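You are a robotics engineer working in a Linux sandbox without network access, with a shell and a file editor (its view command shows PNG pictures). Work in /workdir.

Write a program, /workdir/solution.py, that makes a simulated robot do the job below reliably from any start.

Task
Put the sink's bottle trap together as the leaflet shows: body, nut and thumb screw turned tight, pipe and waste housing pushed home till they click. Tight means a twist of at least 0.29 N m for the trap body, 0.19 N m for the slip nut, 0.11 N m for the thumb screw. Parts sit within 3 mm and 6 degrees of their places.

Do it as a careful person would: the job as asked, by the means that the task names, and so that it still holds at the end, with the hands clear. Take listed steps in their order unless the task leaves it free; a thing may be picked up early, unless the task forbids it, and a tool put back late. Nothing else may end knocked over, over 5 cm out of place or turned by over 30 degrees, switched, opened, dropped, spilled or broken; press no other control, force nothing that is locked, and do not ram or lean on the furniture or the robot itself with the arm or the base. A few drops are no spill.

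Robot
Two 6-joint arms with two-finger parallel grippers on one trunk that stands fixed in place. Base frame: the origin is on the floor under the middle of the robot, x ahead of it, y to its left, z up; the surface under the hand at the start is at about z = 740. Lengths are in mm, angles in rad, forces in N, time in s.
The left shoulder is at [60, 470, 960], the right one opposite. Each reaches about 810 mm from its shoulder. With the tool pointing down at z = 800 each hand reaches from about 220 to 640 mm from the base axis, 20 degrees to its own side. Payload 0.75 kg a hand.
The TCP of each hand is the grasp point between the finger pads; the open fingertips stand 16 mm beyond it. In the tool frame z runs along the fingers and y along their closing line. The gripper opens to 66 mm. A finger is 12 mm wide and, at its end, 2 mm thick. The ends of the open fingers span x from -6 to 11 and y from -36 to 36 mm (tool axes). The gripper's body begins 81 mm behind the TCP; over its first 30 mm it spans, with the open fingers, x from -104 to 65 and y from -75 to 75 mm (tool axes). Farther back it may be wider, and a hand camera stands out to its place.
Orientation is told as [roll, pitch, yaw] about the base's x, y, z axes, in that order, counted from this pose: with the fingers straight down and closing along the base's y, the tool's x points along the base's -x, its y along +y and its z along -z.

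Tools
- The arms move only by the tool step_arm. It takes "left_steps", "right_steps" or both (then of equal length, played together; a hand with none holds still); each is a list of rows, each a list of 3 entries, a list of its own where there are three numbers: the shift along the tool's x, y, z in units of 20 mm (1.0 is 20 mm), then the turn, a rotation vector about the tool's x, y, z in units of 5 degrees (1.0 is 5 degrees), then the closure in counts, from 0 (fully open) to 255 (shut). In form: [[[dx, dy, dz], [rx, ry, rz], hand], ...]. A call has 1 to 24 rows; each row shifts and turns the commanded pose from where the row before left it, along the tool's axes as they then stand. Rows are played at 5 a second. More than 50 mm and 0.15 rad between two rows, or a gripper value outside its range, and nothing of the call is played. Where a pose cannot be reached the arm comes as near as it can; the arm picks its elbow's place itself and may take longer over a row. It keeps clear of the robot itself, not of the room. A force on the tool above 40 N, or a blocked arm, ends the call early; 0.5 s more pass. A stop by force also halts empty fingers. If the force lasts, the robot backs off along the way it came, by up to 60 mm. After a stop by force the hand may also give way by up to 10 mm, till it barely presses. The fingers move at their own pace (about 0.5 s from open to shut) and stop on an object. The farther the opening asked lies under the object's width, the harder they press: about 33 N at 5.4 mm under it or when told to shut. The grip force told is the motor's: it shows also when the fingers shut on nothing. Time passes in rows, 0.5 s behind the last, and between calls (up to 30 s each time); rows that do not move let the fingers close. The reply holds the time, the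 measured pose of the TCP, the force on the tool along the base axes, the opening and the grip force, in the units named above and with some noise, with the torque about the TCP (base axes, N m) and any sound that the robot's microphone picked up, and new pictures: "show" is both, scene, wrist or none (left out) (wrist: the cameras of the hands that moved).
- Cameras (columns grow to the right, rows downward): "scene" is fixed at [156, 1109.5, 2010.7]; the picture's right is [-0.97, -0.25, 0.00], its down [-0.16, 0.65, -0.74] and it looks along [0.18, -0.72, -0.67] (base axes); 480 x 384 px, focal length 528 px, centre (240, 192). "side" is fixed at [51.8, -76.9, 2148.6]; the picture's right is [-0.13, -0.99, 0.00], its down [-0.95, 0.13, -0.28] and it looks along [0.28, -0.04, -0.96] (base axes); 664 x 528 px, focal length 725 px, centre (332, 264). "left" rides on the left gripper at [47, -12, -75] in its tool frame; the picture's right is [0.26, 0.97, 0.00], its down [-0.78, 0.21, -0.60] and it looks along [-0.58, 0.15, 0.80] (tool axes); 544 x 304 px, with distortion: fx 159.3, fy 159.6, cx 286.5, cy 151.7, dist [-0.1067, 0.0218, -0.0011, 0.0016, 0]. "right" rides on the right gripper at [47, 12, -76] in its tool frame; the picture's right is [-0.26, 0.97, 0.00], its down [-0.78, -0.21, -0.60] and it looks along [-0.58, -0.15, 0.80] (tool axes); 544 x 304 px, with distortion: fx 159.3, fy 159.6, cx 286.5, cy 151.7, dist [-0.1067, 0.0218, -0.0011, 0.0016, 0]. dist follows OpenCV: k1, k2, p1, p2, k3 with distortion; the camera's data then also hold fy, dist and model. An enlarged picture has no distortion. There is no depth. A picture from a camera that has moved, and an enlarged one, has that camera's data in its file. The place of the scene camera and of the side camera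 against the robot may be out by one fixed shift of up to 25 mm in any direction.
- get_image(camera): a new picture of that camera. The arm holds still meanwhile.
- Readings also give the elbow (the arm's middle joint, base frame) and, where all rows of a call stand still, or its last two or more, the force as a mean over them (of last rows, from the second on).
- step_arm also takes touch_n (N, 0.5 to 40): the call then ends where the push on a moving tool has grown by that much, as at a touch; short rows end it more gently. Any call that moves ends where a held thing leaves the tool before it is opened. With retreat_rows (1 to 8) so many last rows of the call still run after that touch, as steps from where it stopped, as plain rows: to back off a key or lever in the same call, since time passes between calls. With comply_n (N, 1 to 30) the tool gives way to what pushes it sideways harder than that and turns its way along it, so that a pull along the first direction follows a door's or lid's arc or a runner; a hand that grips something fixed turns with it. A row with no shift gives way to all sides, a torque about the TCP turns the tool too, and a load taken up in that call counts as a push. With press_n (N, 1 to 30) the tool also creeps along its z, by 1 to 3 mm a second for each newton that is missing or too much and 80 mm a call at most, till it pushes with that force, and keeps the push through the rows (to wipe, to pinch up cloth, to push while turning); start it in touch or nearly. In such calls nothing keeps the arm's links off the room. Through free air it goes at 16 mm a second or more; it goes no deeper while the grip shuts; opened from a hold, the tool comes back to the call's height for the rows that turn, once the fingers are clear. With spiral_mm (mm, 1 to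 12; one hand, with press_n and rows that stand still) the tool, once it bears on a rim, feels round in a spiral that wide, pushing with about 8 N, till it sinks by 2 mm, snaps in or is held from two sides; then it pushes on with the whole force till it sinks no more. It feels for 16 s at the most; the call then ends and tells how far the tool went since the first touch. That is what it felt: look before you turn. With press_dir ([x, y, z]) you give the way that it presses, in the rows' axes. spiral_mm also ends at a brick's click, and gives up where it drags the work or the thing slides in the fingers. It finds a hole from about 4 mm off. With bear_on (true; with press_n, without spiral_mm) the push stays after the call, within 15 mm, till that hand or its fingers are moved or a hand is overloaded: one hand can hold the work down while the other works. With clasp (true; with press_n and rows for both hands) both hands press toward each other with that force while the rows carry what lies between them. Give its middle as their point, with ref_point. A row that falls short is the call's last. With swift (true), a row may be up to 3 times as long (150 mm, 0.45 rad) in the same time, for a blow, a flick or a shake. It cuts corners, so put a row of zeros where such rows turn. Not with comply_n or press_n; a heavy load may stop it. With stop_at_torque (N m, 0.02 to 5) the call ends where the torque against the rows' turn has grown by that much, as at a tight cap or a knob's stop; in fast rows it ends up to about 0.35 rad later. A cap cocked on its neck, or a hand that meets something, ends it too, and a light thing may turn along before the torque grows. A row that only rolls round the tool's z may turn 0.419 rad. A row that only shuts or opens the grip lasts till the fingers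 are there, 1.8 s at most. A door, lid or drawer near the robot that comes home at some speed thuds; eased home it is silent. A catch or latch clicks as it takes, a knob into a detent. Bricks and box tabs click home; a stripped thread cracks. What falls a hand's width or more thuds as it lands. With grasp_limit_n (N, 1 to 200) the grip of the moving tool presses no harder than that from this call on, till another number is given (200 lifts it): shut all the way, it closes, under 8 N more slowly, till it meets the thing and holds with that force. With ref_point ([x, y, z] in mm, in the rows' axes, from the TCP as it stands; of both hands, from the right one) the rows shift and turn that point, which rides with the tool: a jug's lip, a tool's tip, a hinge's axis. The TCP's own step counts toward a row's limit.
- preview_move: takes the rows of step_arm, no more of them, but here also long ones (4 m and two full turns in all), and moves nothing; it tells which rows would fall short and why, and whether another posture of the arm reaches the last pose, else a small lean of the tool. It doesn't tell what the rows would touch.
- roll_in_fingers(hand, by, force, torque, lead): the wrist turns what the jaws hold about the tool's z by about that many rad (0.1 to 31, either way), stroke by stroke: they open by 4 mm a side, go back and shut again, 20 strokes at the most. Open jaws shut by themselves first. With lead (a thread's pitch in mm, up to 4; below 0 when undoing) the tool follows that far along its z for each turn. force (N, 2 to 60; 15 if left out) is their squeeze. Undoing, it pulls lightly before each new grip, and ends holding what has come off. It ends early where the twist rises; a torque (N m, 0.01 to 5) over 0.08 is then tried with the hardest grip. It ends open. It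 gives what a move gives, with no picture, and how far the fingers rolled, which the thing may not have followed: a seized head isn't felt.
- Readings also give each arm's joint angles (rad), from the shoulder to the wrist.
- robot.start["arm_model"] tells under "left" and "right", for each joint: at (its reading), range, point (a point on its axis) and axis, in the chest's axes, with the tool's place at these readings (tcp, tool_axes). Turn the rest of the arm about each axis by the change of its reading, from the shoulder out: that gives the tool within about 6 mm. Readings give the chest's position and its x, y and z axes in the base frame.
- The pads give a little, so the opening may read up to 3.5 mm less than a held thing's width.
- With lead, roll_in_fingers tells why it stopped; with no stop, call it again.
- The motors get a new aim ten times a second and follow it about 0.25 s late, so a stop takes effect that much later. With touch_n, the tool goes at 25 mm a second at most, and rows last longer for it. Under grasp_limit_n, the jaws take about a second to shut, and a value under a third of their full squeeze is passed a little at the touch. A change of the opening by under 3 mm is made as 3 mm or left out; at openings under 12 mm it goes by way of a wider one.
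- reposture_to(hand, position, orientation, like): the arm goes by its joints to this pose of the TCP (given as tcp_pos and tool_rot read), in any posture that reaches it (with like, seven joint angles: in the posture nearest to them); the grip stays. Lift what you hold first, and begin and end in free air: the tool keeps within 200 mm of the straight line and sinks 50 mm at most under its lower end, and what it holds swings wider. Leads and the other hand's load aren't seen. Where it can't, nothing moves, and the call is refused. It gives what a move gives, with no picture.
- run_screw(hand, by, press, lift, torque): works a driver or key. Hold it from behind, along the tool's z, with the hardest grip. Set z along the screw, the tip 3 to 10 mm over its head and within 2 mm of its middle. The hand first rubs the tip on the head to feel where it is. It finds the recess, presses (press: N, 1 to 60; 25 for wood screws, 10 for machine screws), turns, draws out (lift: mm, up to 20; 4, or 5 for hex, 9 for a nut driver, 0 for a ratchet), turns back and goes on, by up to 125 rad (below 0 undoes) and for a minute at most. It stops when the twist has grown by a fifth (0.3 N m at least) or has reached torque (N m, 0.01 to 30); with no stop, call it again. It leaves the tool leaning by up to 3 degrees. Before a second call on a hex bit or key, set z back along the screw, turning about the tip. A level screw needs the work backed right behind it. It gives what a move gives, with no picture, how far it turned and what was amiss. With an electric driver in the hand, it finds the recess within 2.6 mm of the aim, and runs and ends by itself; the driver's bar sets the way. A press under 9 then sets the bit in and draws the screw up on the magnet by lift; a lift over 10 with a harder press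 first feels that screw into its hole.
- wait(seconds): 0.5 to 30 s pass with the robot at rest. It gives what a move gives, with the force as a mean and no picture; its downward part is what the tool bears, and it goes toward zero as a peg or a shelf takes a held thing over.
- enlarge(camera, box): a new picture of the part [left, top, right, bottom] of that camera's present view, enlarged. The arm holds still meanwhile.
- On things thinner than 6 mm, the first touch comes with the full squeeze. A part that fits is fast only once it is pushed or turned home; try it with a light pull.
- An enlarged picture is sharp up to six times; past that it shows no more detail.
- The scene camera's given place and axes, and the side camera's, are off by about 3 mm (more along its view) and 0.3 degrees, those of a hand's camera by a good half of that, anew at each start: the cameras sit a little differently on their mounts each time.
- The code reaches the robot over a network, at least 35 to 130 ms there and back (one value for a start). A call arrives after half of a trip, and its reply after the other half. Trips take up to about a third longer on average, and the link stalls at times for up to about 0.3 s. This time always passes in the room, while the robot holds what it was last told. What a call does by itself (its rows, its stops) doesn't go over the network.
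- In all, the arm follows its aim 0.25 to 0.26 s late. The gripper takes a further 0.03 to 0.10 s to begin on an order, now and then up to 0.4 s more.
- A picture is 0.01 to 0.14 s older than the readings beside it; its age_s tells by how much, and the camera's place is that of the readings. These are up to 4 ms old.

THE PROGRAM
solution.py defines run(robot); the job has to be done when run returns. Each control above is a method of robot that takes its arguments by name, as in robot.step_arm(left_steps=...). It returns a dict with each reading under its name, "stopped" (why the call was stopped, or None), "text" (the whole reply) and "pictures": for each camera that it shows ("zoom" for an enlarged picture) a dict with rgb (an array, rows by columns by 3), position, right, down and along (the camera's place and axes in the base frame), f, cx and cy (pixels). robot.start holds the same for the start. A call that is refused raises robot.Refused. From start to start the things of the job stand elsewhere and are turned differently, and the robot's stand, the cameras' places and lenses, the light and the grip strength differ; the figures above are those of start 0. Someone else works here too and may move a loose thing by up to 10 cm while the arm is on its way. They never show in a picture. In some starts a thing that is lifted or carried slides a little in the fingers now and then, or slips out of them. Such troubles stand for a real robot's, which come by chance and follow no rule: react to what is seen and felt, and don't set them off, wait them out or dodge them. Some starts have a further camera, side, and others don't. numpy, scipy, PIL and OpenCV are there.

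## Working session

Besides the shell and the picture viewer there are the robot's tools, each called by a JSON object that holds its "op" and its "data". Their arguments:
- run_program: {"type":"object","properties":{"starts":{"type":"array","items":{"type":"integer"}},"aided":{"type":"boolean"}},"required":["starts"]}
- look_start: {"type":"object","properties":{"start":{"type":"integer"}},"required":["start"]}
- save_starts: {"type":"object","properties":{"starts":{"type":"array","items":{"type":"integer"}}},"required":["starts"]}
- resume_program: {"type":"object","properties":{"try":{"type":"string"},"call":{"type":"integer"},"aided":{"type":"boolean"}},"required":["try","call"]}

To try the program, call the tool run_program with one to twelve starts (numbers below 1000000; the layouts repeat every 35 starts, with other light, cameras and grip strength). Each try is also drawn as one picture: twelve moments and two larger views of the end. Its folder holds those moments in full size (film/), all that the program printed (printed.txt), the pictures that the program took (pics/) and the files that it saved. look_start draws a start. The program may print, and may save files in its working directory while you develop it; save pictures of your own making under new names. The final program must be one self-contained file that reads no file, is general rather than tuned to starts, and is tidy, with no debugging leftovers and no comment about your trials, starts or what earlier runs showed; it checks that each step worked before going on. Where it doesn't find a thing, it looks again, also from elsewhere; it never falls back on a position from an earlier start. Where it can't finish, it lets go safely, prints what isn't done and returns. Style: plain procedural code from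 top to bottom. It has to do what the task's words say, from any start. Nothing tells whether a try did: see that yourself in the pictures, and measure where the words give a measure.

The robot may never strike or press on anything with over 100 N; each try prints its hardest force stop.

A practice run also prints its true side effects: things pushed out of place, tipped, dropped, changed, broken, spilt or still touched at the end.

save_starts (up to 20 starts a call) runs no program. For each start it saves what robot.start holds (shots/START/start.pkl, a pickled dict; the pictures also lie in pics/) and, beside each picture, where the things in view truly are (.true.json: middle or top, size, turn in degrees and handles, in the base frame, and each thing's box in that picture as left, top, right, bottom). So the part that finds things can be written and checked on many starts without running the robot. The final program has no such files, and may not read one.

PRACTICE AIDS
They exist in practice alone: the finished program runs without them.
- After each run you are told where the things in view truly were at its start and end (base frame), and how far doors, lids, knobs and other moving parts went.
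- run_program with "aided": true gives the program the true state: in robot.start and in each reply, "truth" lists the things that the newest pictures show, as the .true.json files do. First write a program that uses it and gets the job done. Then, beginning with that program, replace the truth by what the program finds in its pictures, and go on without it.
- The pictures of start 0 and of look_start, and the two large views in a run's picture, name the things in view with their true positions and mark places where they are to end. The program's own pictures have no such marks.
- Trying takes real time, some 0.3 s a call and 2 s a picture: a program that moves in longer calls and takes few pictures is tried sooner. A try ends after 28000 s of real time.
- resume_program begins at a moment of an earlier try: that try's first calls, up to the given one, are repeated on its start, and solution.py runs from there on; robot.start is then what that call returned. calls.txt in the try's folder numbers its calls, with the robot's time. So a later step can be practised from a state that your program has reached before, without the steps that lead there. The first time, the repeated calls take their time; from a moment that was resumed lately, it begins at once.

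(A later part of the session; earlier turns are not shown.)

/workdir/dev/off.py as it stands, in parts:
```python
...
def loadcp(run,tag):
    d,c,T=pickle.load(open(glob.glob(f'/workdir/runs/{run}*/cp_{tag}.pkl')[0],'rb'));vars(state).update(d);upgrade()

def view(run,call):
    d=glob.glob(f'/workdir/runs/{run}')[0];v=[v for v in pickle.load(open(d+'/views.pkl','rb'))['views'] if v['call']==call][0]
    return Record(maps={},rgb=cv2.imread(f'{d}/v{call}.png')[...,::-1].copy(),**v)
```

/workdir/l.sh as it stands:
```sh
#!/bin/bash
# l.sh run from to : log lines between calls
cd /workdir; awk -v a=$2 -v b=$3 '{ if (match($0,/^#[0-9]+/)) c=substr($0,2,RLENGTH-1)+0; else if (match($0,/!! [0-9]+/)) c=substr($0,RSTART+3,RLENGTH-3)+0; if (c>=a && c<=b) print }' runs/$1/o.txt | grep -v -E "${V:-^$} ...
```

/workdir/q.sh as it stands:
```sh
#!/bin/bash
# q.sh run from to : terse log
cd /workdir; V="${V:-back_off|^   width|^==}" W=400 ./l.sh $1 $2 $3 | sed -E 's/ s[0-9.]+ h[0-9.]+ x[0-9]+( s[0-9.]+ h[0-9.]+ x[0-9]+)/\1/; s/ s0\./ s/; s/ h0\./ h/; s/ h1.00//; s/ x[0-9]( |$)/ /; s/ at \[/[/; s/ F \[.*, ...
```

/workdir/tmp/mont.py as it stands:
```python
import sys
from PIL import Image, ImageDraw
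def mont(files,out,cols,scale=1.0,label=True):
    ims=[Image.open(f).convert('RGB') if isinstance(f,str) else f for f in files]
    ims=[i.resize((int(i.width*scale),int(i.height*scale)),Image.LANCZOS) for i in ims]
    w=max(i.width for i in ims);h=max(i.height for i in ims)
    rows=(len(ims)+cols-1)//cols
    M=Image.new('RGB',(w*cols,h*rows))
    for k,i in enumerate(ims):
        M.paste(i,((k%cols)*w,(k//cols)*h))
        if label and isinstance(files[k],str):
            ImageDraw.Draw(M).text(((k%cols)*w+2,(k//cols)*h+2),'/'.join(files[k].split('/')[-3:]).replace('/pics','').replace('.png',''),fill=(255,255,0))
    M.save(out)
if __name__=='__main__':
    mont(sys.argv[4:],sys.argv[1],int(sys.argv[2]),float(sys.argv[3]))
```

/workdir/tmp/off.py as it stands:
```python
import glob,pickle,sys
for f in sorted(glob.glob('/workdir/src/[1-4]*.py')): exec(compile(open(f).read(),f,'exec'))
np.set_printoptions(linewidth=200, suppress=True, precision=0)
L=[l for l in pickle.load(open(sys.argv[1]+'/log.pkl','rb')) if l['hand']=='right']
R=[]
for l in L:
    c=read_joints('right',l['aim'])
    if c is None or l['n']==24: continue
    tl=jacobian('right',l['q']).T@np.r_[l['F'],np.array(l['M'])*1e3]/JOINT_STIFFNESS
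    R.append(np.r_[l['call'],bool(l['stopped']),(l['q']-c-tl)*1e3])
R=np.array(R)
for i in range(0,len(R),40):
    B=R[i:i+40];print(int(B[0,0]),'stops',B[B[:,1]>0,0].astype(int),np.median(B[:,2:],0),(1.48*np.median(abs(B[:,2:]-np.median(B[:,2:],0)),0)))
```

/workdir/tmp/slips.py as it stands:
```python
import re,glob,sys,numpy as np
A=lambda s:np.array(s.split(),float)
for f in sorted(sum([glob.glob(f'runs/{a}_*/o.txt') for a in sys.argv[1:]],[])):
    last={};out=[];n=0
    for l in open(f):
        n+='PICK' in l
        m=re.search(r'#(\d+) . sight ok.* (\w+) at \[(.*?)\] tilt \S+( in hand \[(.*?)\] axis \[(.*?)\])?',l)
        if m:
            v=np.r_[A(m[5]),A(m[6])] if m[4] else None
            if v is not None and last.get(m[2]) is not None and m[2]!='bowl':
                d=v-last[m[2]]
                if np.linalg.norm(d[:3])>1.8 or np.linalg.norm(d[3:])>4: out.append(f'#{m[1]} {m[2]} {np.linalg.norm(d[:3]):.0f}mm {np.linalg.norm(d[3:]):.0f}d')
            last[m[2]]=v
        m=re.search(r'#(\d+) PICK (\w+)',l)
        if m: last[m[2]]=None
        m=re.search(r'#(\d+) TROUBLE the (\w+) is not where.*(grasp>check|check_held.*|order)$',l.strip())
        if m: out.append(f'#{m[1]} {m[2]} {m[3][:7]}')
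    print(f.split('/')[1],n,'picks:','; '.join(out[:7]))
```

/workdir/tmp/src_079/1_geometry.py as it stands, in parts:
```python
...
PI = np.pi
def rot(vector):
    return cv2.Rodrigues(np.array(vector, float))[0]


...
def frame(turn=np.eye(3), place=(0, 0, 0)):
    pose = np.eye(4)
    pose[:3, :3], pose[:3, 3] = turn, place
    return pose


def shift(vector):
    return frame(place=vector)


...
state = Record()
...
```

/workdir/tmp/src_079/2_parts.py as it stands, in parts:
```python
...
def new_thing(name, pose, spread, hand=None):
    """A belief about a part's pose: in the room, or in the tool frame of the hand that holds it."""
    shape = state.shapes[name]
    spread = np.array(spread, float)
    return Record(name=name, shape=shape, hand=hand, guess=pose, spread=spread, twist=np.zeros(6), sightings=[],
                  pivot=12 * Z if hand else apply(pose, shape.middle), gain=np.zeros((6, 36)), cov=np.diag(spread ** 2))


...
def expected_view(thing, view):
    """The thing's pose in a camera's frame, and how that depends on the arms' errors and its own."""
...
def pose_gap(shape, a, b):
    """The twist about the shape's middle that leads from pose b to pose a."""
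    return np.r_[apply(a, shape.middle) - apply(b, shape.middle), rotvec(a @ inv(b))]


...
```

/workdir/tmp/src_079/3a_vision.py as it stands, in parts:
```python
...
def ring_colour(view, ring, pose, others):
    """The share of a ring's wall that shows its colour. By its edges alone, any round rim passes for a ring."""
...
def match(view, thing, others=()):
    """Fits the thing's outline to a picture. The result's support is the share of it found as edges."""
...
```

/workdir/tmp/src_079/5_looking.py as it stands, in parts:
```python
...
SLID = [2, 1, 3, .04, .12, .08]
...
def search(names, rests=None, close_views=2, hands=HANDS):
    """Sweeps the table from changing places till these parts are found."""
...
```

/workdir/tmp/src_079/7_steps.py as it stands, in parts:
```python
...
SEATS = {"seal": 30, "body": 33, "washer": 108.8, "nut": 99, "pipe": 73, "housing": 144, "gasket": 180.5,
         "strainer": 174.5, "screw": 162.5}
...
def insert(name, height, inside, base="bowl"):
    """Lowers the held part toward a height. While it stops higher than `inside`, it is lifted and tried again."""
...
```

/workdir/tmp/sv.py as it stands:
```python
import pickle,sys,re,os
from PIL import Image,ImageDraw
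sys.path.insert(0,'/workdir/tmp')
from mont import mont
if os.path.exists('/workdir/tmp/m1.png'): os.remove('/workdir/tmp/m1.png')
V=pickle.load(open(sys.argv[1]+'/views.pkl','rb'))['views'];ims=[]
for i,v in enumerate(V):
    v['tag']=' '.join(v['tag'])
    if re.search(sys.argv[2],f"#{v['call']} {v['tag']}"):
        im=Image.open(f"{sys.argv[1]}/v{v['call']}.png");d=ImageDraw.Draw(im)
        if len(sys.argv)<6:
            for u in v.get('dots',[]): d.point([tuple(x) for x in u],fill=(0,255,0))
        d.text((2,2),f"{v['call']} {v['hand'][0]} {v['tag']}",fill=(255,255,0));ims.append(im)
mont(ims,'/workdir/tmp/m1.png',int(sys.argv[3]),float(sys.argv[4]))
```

```bash
cd /workdir && cat > tmp/scr.py <<'E'
import re,glob,sys,numpy as np
for f in sorted(sum([glob.glob(f'runs/{a}_*/o.txt') for a in sys.argv[1:]],[])):
    out=[];last=None
    for l in open(f):
        if 'PICK screw' in l: out.append('| t'+re.search(r'tilt (\d+)',l)[1]);n=0
        m=re.search(r'sight ok.*screw at .*in hand \[(.*)\] axis \[(.*)\]',l)
        if m:
            p=np.array(m[1].split(),float);a=np.array(m[2].split(),float)/57.3;h=p+31*a
            if last is None or np.abs(h-last).max()>.35 : out.append(f'({h[0]:.1f},{h[2]:.1f},{np.degrees(np.arctan2(a[0],-a[2])):.0f})');last=h
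        if 'left the tool' in l and out: out.append('SLIP')
    if out: print(f.split('/')[1],*out)
E
python tmp/scr.py 073 076 079; python tmp/slips.py 079 | cut -c1-200 | head -20
```

```text
073_start1 | t0 (-0.6,10.0,91) | t35 (1.6,9.3,55) | t0 (0.8,9.4,-0)
073_start17 | t34 (1.1,8.8,55) (0.8,9.3,55) | t0 (0.9,10.0,-0) (1.2,9.2,-0) (1.7,8.5,-1)
073_start3 | t35 (2.2,9.1,55) | t9 | t0 (1.4,10.1,90) | t35 (2.6,10.0,55) | t9 | t0 (2.1,10.5,6) (2.1,10.1,-0)
076_start10 | t0 (0.9,10.7,-90) SLIP
076_start12 | t35 (0.8,10.8,55) | t10 | t9 (-1.1,3.7,51) (-0.7,3.3,56) | t9 | t12 (-1.2,8.4,77) | t12 | t35 (1.0,10.5,55) | t11
076_start4 | t35 (3.3,10.3,53) SLIP | t24 (1.8,10.3,46) | t1 (-0.8,8.5,0)
076_start5 | t0 | t15 (-3.3,17.3,111) (0.7,13.0,106) | t36 (-0.4,11.5,54) | t11 | t0 | t35 (0.4,10.5,55) | t0 (-1.7,9.7,90) | t35 (-0.3,10.6,55) | t9 | t0 (-0.4,9.7,89) | t35 (0.2,9.9,55)
079_start11 | t24 | t21 (1.1,18.9,74) (1.2,18.5,74) | t35 (0.6,8.9,55) (0.3,9.2,55) | t1 (-0.0,8.9,-1)
079_start12 | t34 (-1.0,8.9,56) | t0 (-0.1,9.4,-0) (0.2,8.9,-0)
079_start13 | t35 (1.7,10.1,55) | t0 (1.0,9.3,-0)
079_start15 | t38 (0.4,12.1,55) | t0 (0.6,8.1,-0) (0.9,7.7,-0)
079_start16 | t47 (3.0,11.5,46) (2.7,11.9,46) | t1 (-0.3,10.0,1)
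079_start18 | t35 (2.0,11.0,55) | t0 (0.3,8.9,0) (0.4,8.5,0)
079_start2 | t35 SLIP | t24 SLIP | t35 (-0.1,10.6,56) | t0 (-2.2,8.5,0) (-2.0,8.1,0)
079_start5 | t15 SLIP | t24 (0.6,9.7,47) | t0 (-0.0,9.2,-0) (0.1,8.8,-0)
079_start7 | t34 (-1.6,8.8,57) | t1 (-0.1,8.6,-5) (0.3,9.1,-3) (0.4,10.3,2) (0.3,10.7,2) | t2 (0.2,11.1,2)
079_start8 | t45 (0.9,10.9,-45) | t0 (-0.2,10.0,-2) SLIP (-7.1,6.5,-2) SLIP | t10
079_start10 0 picks: 
079_start11 17 picks: #1206 pipe 5mm 2d
079_start12 17 picks: 
079_start13 15 picks: #241 seal check_h; #405 body 3mm 2d; #546 body order
079_start15 17 picks: 
079_start16 18 picks: #456 body 2mm 12d; #727 washer order
079_start18 15 picks: 
079_start19 0 picks: 
079_start2 17 picks: #1281 gasket 3mm 5d; #1401 screw order; #1446 screw order
079_start5 18 picks: #760 nut grasp>c; #1379 screw order
079_start7 18 picks: #503 body 4mm 3d; #1722 screw 3mm 4d
079_start8 20 picks: #858 washer check_h; #1937 screw order; #2032 screw order; #2126 screw grasp>c
```

```bash
cd /workdir && ./q.sh 079_start7 1085 1124 | cut -c1-150;  ./q.sh 079_start7 1125 1190 | grep -v "back_off" | cut -c1-130 | head -24; grep " screw at" runs/079_start11/o.txt | head -12 | cut -c1-120
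```

```text
#1091 r steer 10 HIT rad 0.6 tan -0.5 z 10.2 F12.8
 !! 1093 stopped in row 15 (right hand): the torque grew by the amount asked
#1097 r new s82 h82 x23 nut[341.2 -191.2 857.6]t22.4
 !! 1103 stopped in row 3 (right hand): the torque grew by the amount asked
#1105 stroke True drag 0.06736328125000002 -2.87:0.10 -2.83:-0.10 -2.82:0.12 -2.80:0.47 w 55.5
#1122 r s75 h47 bowl[340. -190.9 752.3]t0.1
#1122 r s72 h91 x16 nut[340.3 -192.5 854.9]t13.0
#1124 r s77 h70 bowl[340. -190.9 751.9]t0.1
#1124 r s82 h90 nut[339.7 -192.2 857.]t17.3
#1124 SEAT nut seat [1.3 -0.5 105.1]t17.3 bowl [340. -190.9 751.9]
#1124 TROUBLE the nut is tight before it is home screw_on
 T bowl [343, -192, 773]t0 z [752, 795] nut [342, -196, 866] tilt 22 z [843, 889]
#1130 r s84 nut[339.6 -191.8 857.]t19.3
#1138 r steer 8 rad 0.5 tan 0.1 z 0.3 F4.7
#1139 r s80 h99 nut[339.6 -191.5 857.1]t20.5
#1147 r steer 8 rad 0.1 tan 0.8 z -1.2 F4.2
#1152 r s80 h87 nut[339.6 -191.6 857.2]t21.6
#1160 l s71 h92 bowl[340.1 -191.1 751.9]t0.2
#1166 l s72 h93 bowl[340.1 -191.1 751.9]t0.3
#1175 STEADY h 72 lift 0 w 53.8
#1176 r s82 h81 nut[341.5 -190.7 861.2]t20.2 in hand [-0. 0.7 13.9] axis [0.2 2.6 -57.2]
#1176 r new s78 h45 bowl[341. -191.2 752.]t0.4
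#1179 r steer 1 HIT rad -1.2 tan -0.3 z 9.1 F9.8
#1186 r s80 h87 nut[343.4 -189.6 857.6]t0.9
#77 r sight ok s0.82 h1.00 x1 screw at [ 372.5 -394.6  765. ] tilt 89.8
#1538 r sight ok new s0.47 h1.00 x7 s0.81 h1.00 x3 screw at [ 383.8 -406.4  763.1] tilt 89.9
#1545 r sight ok new s0.80 h1.00 x36 s0.81 h1.00 x0 screw at [ 385.5 -406.   763. ] tilt 89.8
#1565 r sight ok s0.74 h0.94 x0 s0.75 h0.94 x0 screw at [ 385.5 -406.1  763.1] tilt 89.6
#1574 r sight ok s0.75 h0.90 x1 s0.75 h0.90 x0 screw at [ 385.5 -406.1  763.2] tilt 89.5
#1592 r sight FAIL s0.50 h0.64 x12 s0.50 h0.64 x12 screw at [ 383.4 -386.   824.2] tilt 89.1 in hand [-27.8  -8.5  23.8]
#1593 r sight ok new s0.51 h0.63 x14 s0.80 h0.59 x22 screw at [ 382.8 -395.8  823.6] tilt 88.4 in hand [-28.7   0.6  27.
#1593 PUT screw at [ 519. -399.  764.] lean 90.0
#1597 r sight ok s0.80 h0.60 x0 s0.80 h0.60 x0 screw at [ 527.7 -397.4  804.9] tilt 90.0 in hand [-28.6   0.6  27.1] axi
#1622 r sight ok s0.78 h1.00 x4 s0.78 h1.00 x2 screw at [ 512.5 -396.3  764.1] tilt 89.7
#1626 r sight ok s0.74 h1.00 x4 s0.74 h1.00 x0 screw at [ 512.2 -395.9  763.5] tilt 89.6
#1641 r sight ok s0.71 h1.00 x1 s0.71 h1.00 x0 screw at [ 512.3 -396.   763.5] tilt 89.6
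```

```bash
cd /workdir && ./q.sh 079_start7 1715 2015 | grep -v "back_off\| l " | cut -c1-110 | awk 'NR<=34 || NR>=46'; c=$(grep "sight.*screw.*in hand" runs/079_start7/o.txt | awk '{print substr($1,2)}' | awk '$1>1735 && $1<1890' | head -4 | tr '\n' '|'); python tmp/sv.py runs/079_start7 "^#(${c}0) " 4 .8
```

```text
#1721 STEADY h 149 lift 0 w 37.2
#1722 r new s81 h59 screw[338.1 -195.5 960.]t4.3 in hand [-0.5 1.7 41.3] axis [1.6 -1.2 -57.3]
#1722 r s78 h91 bowl[339.8 -196.4 751.5]t0.2
#1729 r steer 6 HIT rad 1.3 tan -0.4 z 14.2 F12.1
#1738 r s81 h60 screw[345.3 -190.9 966.8]t3.7 in hand [-0.5 1.6 41.5] axis [1.5 -1.2 -57.3]
#1738 r s75 h90 bowl[339.9 -196.7 752.]t0.2
#1747 r steer 7 HIT rad 0.0 tan -0.6 z 12.5 F10.9
#1756 r s82 h60 screw[345.5 -190.8 968.]t3.3 in hand [-0.6 1.6 41.6] axis [1.6 -1.2 -57.3]
#1756 r new s75 h93 bowl[341.6 -196.5 752.]t0.3
#1768 r steer 10 HIT rad -0.3 tan -0.6 z 8.9 F9.9
#1778 r s83 h60 screw[346.5 -191.2 963.5]t3.8 in hand [-0.6 1.6 41.7] axis [1.6 -1.2 -57.3]
#1778 r new s75 h93 bowl[343.1 -196.2 752.1]t0.4
#1786 r steer 6 HIT rad 1.6 tan -1.3 z 13.2 F11.8
#1794 r s81 h60 screw[351.6 -189.3 967.5]t3.1 in hand [-0.6 1.5 41.7] axis [1.6 -1.1 -57.3]
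#1794 r s79 h89 bowl[342.9 -196.2 752.1]t0.5
#1804 r steer 9 HIT rad 2.1 tan 0.1 z 13.3 F13.1
#1813 r s82 h60 screw[348.4 -189.4 966.]t3.3 in hand [-0.7 1.5 41.8] axis [1.6 -1.1 -57.3]
#1813 r s77 h91 bowl[342.9 -196.2 752.1]t0.5
#1823 r steer 8 HIT rad 0.6 tan 1.1 z 13.1 F7.7
#1833 r s82 h60 screw[347.5 -190.3 968.5]t2.6 in hand [-0.7 1.6 41.8] axis [1.6 -1.2 -57.3]
#1833 r s77 h91 bowl[342.8 -196.2 752.1]t0.5
#1842 r steer 7 HIT rad 1.6 tan -0.7 z 12.9 F11.9
#1853 r s82 h60 screw[350.3 -190.4 966.7]t2.6 in hand [-0.7 1.6 41.8] axis [1.7 -1.2 -57.3]
#1853 r s76 h89 bowl[342.7 -196.3 752.1]t0.5
#1862 r steer 8 HIT rad 0.6 tan 0.3 z 12.9 F11.7
#1870 r s82 h60 screw[348.1 -188.8 968.]t3.0 in hand [-0.7 1.6 41.8] axis [1.7 -1.2 -57.3]
#1870 r s77 h89 bowl[342.6 -196.4 752.1]t0.5
#1880 r steer 9 HIT rad 0.4 tan 0.3 z 14.1 F8.8
#1889 r s83 h60 screw[347.2 -190.5 969.5]t3.0 in hand [-0.8 1.6 41.9] axis [1.8 -1.2 -57.3]
#1889 r s76 h91 bowl[342.5 -196.4 752.1]t0.5
#1891 TROUBLE the screw does not go in screw_on>insert
 T bowl [345, -198, 773]t0 z [752, 795] screw [345, -198, 979] tilt 2 z [960, 998]
#1899 r s80 h60 screw[343. -196.3 962.8]t0.4 in hand [-0.8 1.6 41.9] axis [1.9 -1.1 -57.3]
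#1899 PICK screw right w 24 wall 0t2 slant -0.02 cost 0.29
#1974 r steer 8 HIT rad 1.5 tan 0.0 z 13.1 F12.3
#1982 r s82 h60 screw[350. -189. 968.]t2.7 in hand [-1.2 1.6 42.2] axis [2.6 -1.1 -57.2]
#1982 r s76 h89 bowl[342.9 -197.1 753.4]t0.5
#1991 r steer 8 HIT rad 1.2 tan -0.9 z 8.5 F9.5
#1998 r s81 screw[344.3 -197.4 919.6]t1.5
#2005 stroke False drag 0.06752859115600587 -2.87:0.04 -1.21:0.12 0.47:0.11 2.14:0.14 2.62:0.10 w 22.2
#2008 r s78 screw[343.4 -197.1 918.4]t1.3
```

View /workdir/tmp/m1.png

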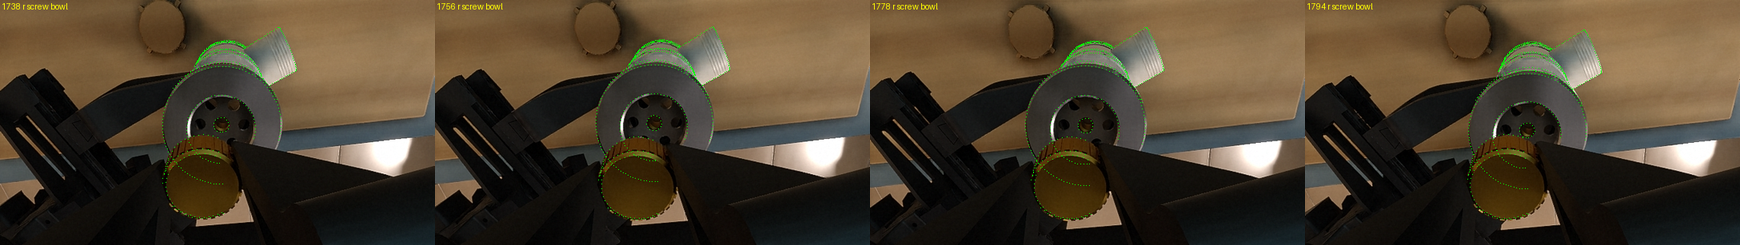

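```bash
cd /workdir && cat > tmp/ins2.py <<'E'
import re,glob,sys,numpy as np
SE={'nut':(99,109.5),'screw':(162.5,172.5)};R={'nut':[],'screw':[]}
for f in sorted(sum([glob.glob(f'runs/{a}_*/o.txt') for a in sys.argv[1:]],[])):
    M={}
    for l in open(f.replace('o.txt','moves.txt')):
        m=re.match(r'(\d+) +r \d+ r(\S+) t(\S+) z(\S+) F \S+ \S+ (\S+)',l)
        if m: M[int(m[1])]=np.array(m.groups()[1:],float)
    cur=None;over=False
    for l in open(f):
        m=re.search(r'sight (ok|FAIL).* (\w+) at \[.*in hand',l)
        if m and m[2]!='bowl': cur=m[2];over=False;c=l.split()[0]
        elif cur and re.search(r'sight .* bowl at',l) and l.split()[0]==c: over=True
        elif 'steer' in l and over:
            m=re.search(r'#(\d+).*(ok|HIT) rad (\S+) tan (\S+) z (\S+)',l);over=False
            if cur in SE:
                k=int(m[1]);z=SE[cur][0]+float(m[5]);j=k-1
                while j in M and z+M[j][2]-M[k][2]<(111.5 if cur=='nut' else 177): j-=1
                if j in M and abs(float(m[4]))<3: R[cur].append((int(f.split('start')[1][:-6]),float(m[3])+M[j][0]-M[k][0],float(m[4])+(M[j][1]-M[k][1])*.8,z<SE[cur][1],z))
for k,v in R.items():
    v=np.array(v);ok=v[:,3]>0
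    print(k,len(v),ok.mean().round(2),'ok',v[ok,1:3].mean(0).round(2),v[ok,1:3].std(0).round(2),'miss',v[~ok,1:3].mean(0).round(2),v[~ok,1:3].std(0).round(2))
    print(' ok',*[f'{a:.0f}({b:.1f},{c:.1f})' for a,b,c,*_ in v[ok]]);print(' miss',*[f'{a:.0f}({b:.1f},{c:.1f})' for a,b,c,*_ in v[~ok]])
E
python tmp/ins2.py 079
cat > tmp/w12.py <<'E'
import sys,re;sys.path.insert(0,'dev')
from off import *
for s in (2,5,7,8,11,12,13,15,16,18):
    run=f'079_start{s}';loadcp(run,'washer');L=open(f'runs/{run}/o.txt').read().split('\n');out=[]
    for a,b in zip(L,L[1:]):
        m=re.match(r'#(\d+) r sight ok.* nut at.*in hand \[(.*)\] axis',a);n=re.match(r'#(\d+) r sight ok.* bowl at \[(.*)\]',b)
        if m and n and m[1]==n[1]:
            v=view(run,int(m[1]));state.joints=v.joints
            nut=new_thing('nut',frame(rot(Y*PI),np.array(m[2].split(),float)),SLID,'right')
            ring=new_thing('washer',shift(np.array(n[2].split(),float)+SEATS['washer']*Z),[1.5,1.5,1,.02,.02,.1])
            sg=match(v,ring,[nut]);e=expected_view(ring,v)[0]
            out.append(f'{ring_colour(v,ring,e,[nut]):.2f}/s{sg.support:.2f}h{sg.share:.1f}d{norm(pose_gap(ring.shape,sg.pose,e)[:2]):.1f}')
    print(s,*out[:6])
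E
timeout 500 python tmp/w12.py
```

```text
nut 37 0.27 ok [0.33 0.07] [0.48 0.4 ] miss [ 0.3  -0.04] [0.53 0.51]
 ok 11(0.7,-0.1) 12(0.4,0.4) 13(0.1,-0.1) 15(0.6,0.8) 16(0.4,0.5) 18(0.8,-0.5) 2(-0.7,0.4) 5(-0.3,-0.2) 7(0.9,-0.3) 8(0.4,-0.2)
 miss 11(0.8,-0.4) 11(1.4,-0.5) 11(0.4,-0.5) 11(0.1,-0.1) 11(1.5,0.8) 11(0.2,-0.7) 12(1.3,0.0) 13(-0.1,0.4) 13(0.4,-0.7) 13(0.5,-0.6) 18(0.5,0.3) 7(0.4,-0.7) 7(0.3,0.0) 7(0.0,-0.3) 7(0.7,0.3) 7(0.3,0.5) 7(-0.7,-0.6) 7(-0.6,-0.5) 7(-0.3,0.5) 8(-0.3,-0.6) 8(0.2,-0.1) 8(-0.1,0.1) 8(-0.1,0.8) 8(-0.2,-0.0) 8(0.4,-0.1) 8(0.5,0.7) 8(0.5,0.9)
screw 26 0.42 ok [ 0.55 -0.19] [0.52 0.34] miss [0.42 0.18] [0.5  0.57]
 ok 11(0.6,-0.3) 12(0.2,0.2) 13(0.2,-0.1) 15(0.2,-0.2) 16(1.0,-0.7) 18(1.6,-0.4) 2(-0.4,0.0) 5(1.0,-0.1) 7(0.8,0.5) 7(0.2,-0.5) 8(0.7,-0.5)
 miss 12(0.1,-0.6) 18(0.7,0.1) 18(0.5,0.7) 7(0.5,0.0) 7(0.1,-0.1) 7(0.7,-1.0) 7(0.1,0.4) 7(0.0,1.3) 7(0.5,-0.3) 7(0.7,0.5) 7(-0.1,1.1) 7(-0.6,-0.1) 7(0.4,0.3) 7(1.5,0.2) 8(1.2,0.3)
2 0.95/s0.84h0.4d0.7 0.90/s0.83h0.4d1.0
5 1.00/s0.83h0.3d1.6 0.97/s0.81h0.4d0.5
7 1.00/s0.85h0.4d1.1 1.00/s0.84h0.4d2.7 0.88/s0.83h0.3d2.9 0.78/s0.82h0.3d3.3 0.58/s0.83h0.3d4.2 0.41/s0.82h0.3d4.9
8 0.87/s0.83h0.4d1.4 0.82/s0.83h0.4d1.6 1.00/s0.83h0.4d1.9 0.96/s0.82h0.4d0.8 1.00/s0.83h0.3d1.8 1.00/s0.82h0.4d1.8
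11 1.00/s0.85h0.3d1.8 1.00/s0.83h0.4d1.0 1.00/s0.83h0.3d0.8 1.00/s0.82h0.3d0.8 1.00/s0.84h0.3d0.9 1.00/s0.84h0.3d1.3
12 1.00/s0.85h0.3d0.9 0.24/s0.29h0.3d1.1 0.18/s0.24h0.3d1.2 0.04/s0.14h0.3d1.4
13 0.96/s0.83h0.4d0.2 1.00/s0.83h0.4d1.0 1.00/s0.83h0.4d1.0 1.00/s0.81h0.4d1.4 1.00/s0.82h0.4d2.2
15 0.96/s0.76h0.4d1.7 0.95/s0.70h0.4d0.7
16 1.00/s0.85h0.3d1.0 1.00/s0.83h0.3d1.2
18 1.00/s0.84h0.4d0.5 1.00/s0.83h0.3d0.6 1.00/s0.84h0.3d0.8
```

```bash
cd /workdir && for s in 2 5 7 8 11 12 13 15 16 18; do python - $s <<'E'
import sys,re
L=open(f'/workdir/runs/079_start{sys.argv[1]}/o.txt').read().split('== checkpoint pipe')[0].split('\n');o=[]
for l in L:
    if 'stroke' in l and 'drag' in l:
        p=re.findall(r'(-?\d\.\d+):(-?\d\.\d+)',l)
        o.append(('T' if 'True' in l else 'F')+p[-1][0]+'['+' '.join(str(round(float(b)*100)) for a,b in p[1:])+']')
    m=re.search(r'SEAT (body|nut) seat \[(.*?)\]',l)
    if m: o.append(m[1]+' '+m[2].split()[2]+' ||')
print(sys.argv[1],*o)
E
done; cat dev/ed.py
```

```text
2 F2.63[17 14 19 16] F2.63[18 18 18 17] T0.13[10 -28 31 53] body 31.9 || F2.62[22 16 18 17] F2.62[17 18 20 18] T-0.39[20 -18 39 70] nut 98. ||
5 F2.65[17 12 12 14] F2.64[16 17 17 19] T1.20[18 12 -9 28 42 52] body 32.4 || F2.63[16 13 14 12] F2.63[13 13 9 13] T-0.34[15 -44 6 50] nut 98.4 ||
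7 F2.64[13 12 13 13] F2.63[10 14 15 17] T0.19[14 -44 29 52] body 33.2 || T-2.80[-10 12 47] nut 105.1 || F2.64[13 15 6 7] F2.63[18 17 8 9] T-0.56[6 -35 14 30 33 37] nut 98.8 ||
8 F2.64[15 17 19 16] F2.64[19 15 20 14] T0.01[17 -16 19 34 46 42 36 50 71] body 33.5 || F2.62[7 14 15 13] F2.62[13 13 18 13] T-0.26[15 -25 36 35 48] nut 98.2 ||
11 F2.65[12 9 20 14] F2.65[17 15 15 20] T-0.01[19 -49 20 55] body 32.8 || F2.63[20 12 17 16] F2.63[18 16 13 16] T-0.47[18 -28 38 44] nut 98.4 ||
12 F2.65[18 16 22 15] F2.64[18 10 12 14] T-0.30[13 -41 16 81] body 33.1 || F2.62[19 19 18 16] F2.62[22 14 25 21] T-0.36[24 -40 33 55] nut 98.8 ||
13 F2.64[17 19 19 21] F2.64[12 16 13 17] T0.59[13 18 -67 -9 59] F-2.59[-43 20 28 31 37 44 50 48 44 45] T-2.82[-44 11 76] body 32.9 || F2.64[10 16 8 15] F2.63[16 14 14 17] T-0.33[17 -38 -1 50] nut 99. ||
15 F2.65[14 16 18 13] F2.65[9 15 13 11] T0.33[21 -81 -15 58] body 33. || F2.61[14 14 13 10] F2.61[12 18 19 12] T-0.52[17 -37 39] nut 98.1 ||
16 F2.65[22 17 13 15] F2.64[22 15 22 19] T0.44[21 -44 20 85] body 33.7 || F2.62[22 13 20 22] F2.61[15 18 20 20] T-0.54[18 -44 18 44] nut 98.5 ||
18 F2.64[12 15 18 20] F2.63[17 18 19 19] T0.04[18 -28 44 107] body 33.3 || F2.63[17 19 12 14] F2.63[18 17 10 11] T-0.47[14 -41 35 50] nut 98.7 ||
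import sys
def sub(f,a,b,n=1):
    p='/workdir/'+f if '/' in f else '/workdir/src/'+[x for x in __import__('os').listdir('/workdir/src') if x.startswith(f)][0]
    s=open(p).read()
    if s.count(a)!=n: print('!!! count',s.count(a),f,a[:70]);return
    open(p,'w').write(s.replace(a,b))
def put(f,name,text):
    "replace top-level def name (or append)"
    import re
    p='/workdir/'+f if '/' in f else '/workdir/src/'+[x for x in __import__('os').listdir('/workdir/src') if x.startswith(f)][0]
    s=open(p).read();m=re.search(r'^def '+name+r'\(.*?\n(?=\n\n|\S|\Z)',s,re.S|re.M)
    text=text.strip('\n')+'\n' if text else ''
    if m: s=s[:m.start()]+text+(s[m.end():] if text else s[m.end():].lstrip('\n'))
    else: s=s.rstrip('\n')+'\n\n\n'+text+'\n\n'
    open(p,'w').write(s)
```

```bash
cd /workdir && ls && wc -l src/*.py
```

```text
build.sh
dev
dry.sh
l.sh
m.sh
mon.sh
o.sh
pics
q.sh
runs
s.sh
shots
solution.py
src
start0
tmp
x.sh
   198 src/1_geometry.py
   227 src/2_parts.py
   209 src/3a_vision.py
   145 src/3b_finding.py
   220 src/4_motion.py
   226 src/5_looking.py
   407 src/6_handling.py
   374 src/7_steps.py
   256 src/8_run.py
  2262 total
```

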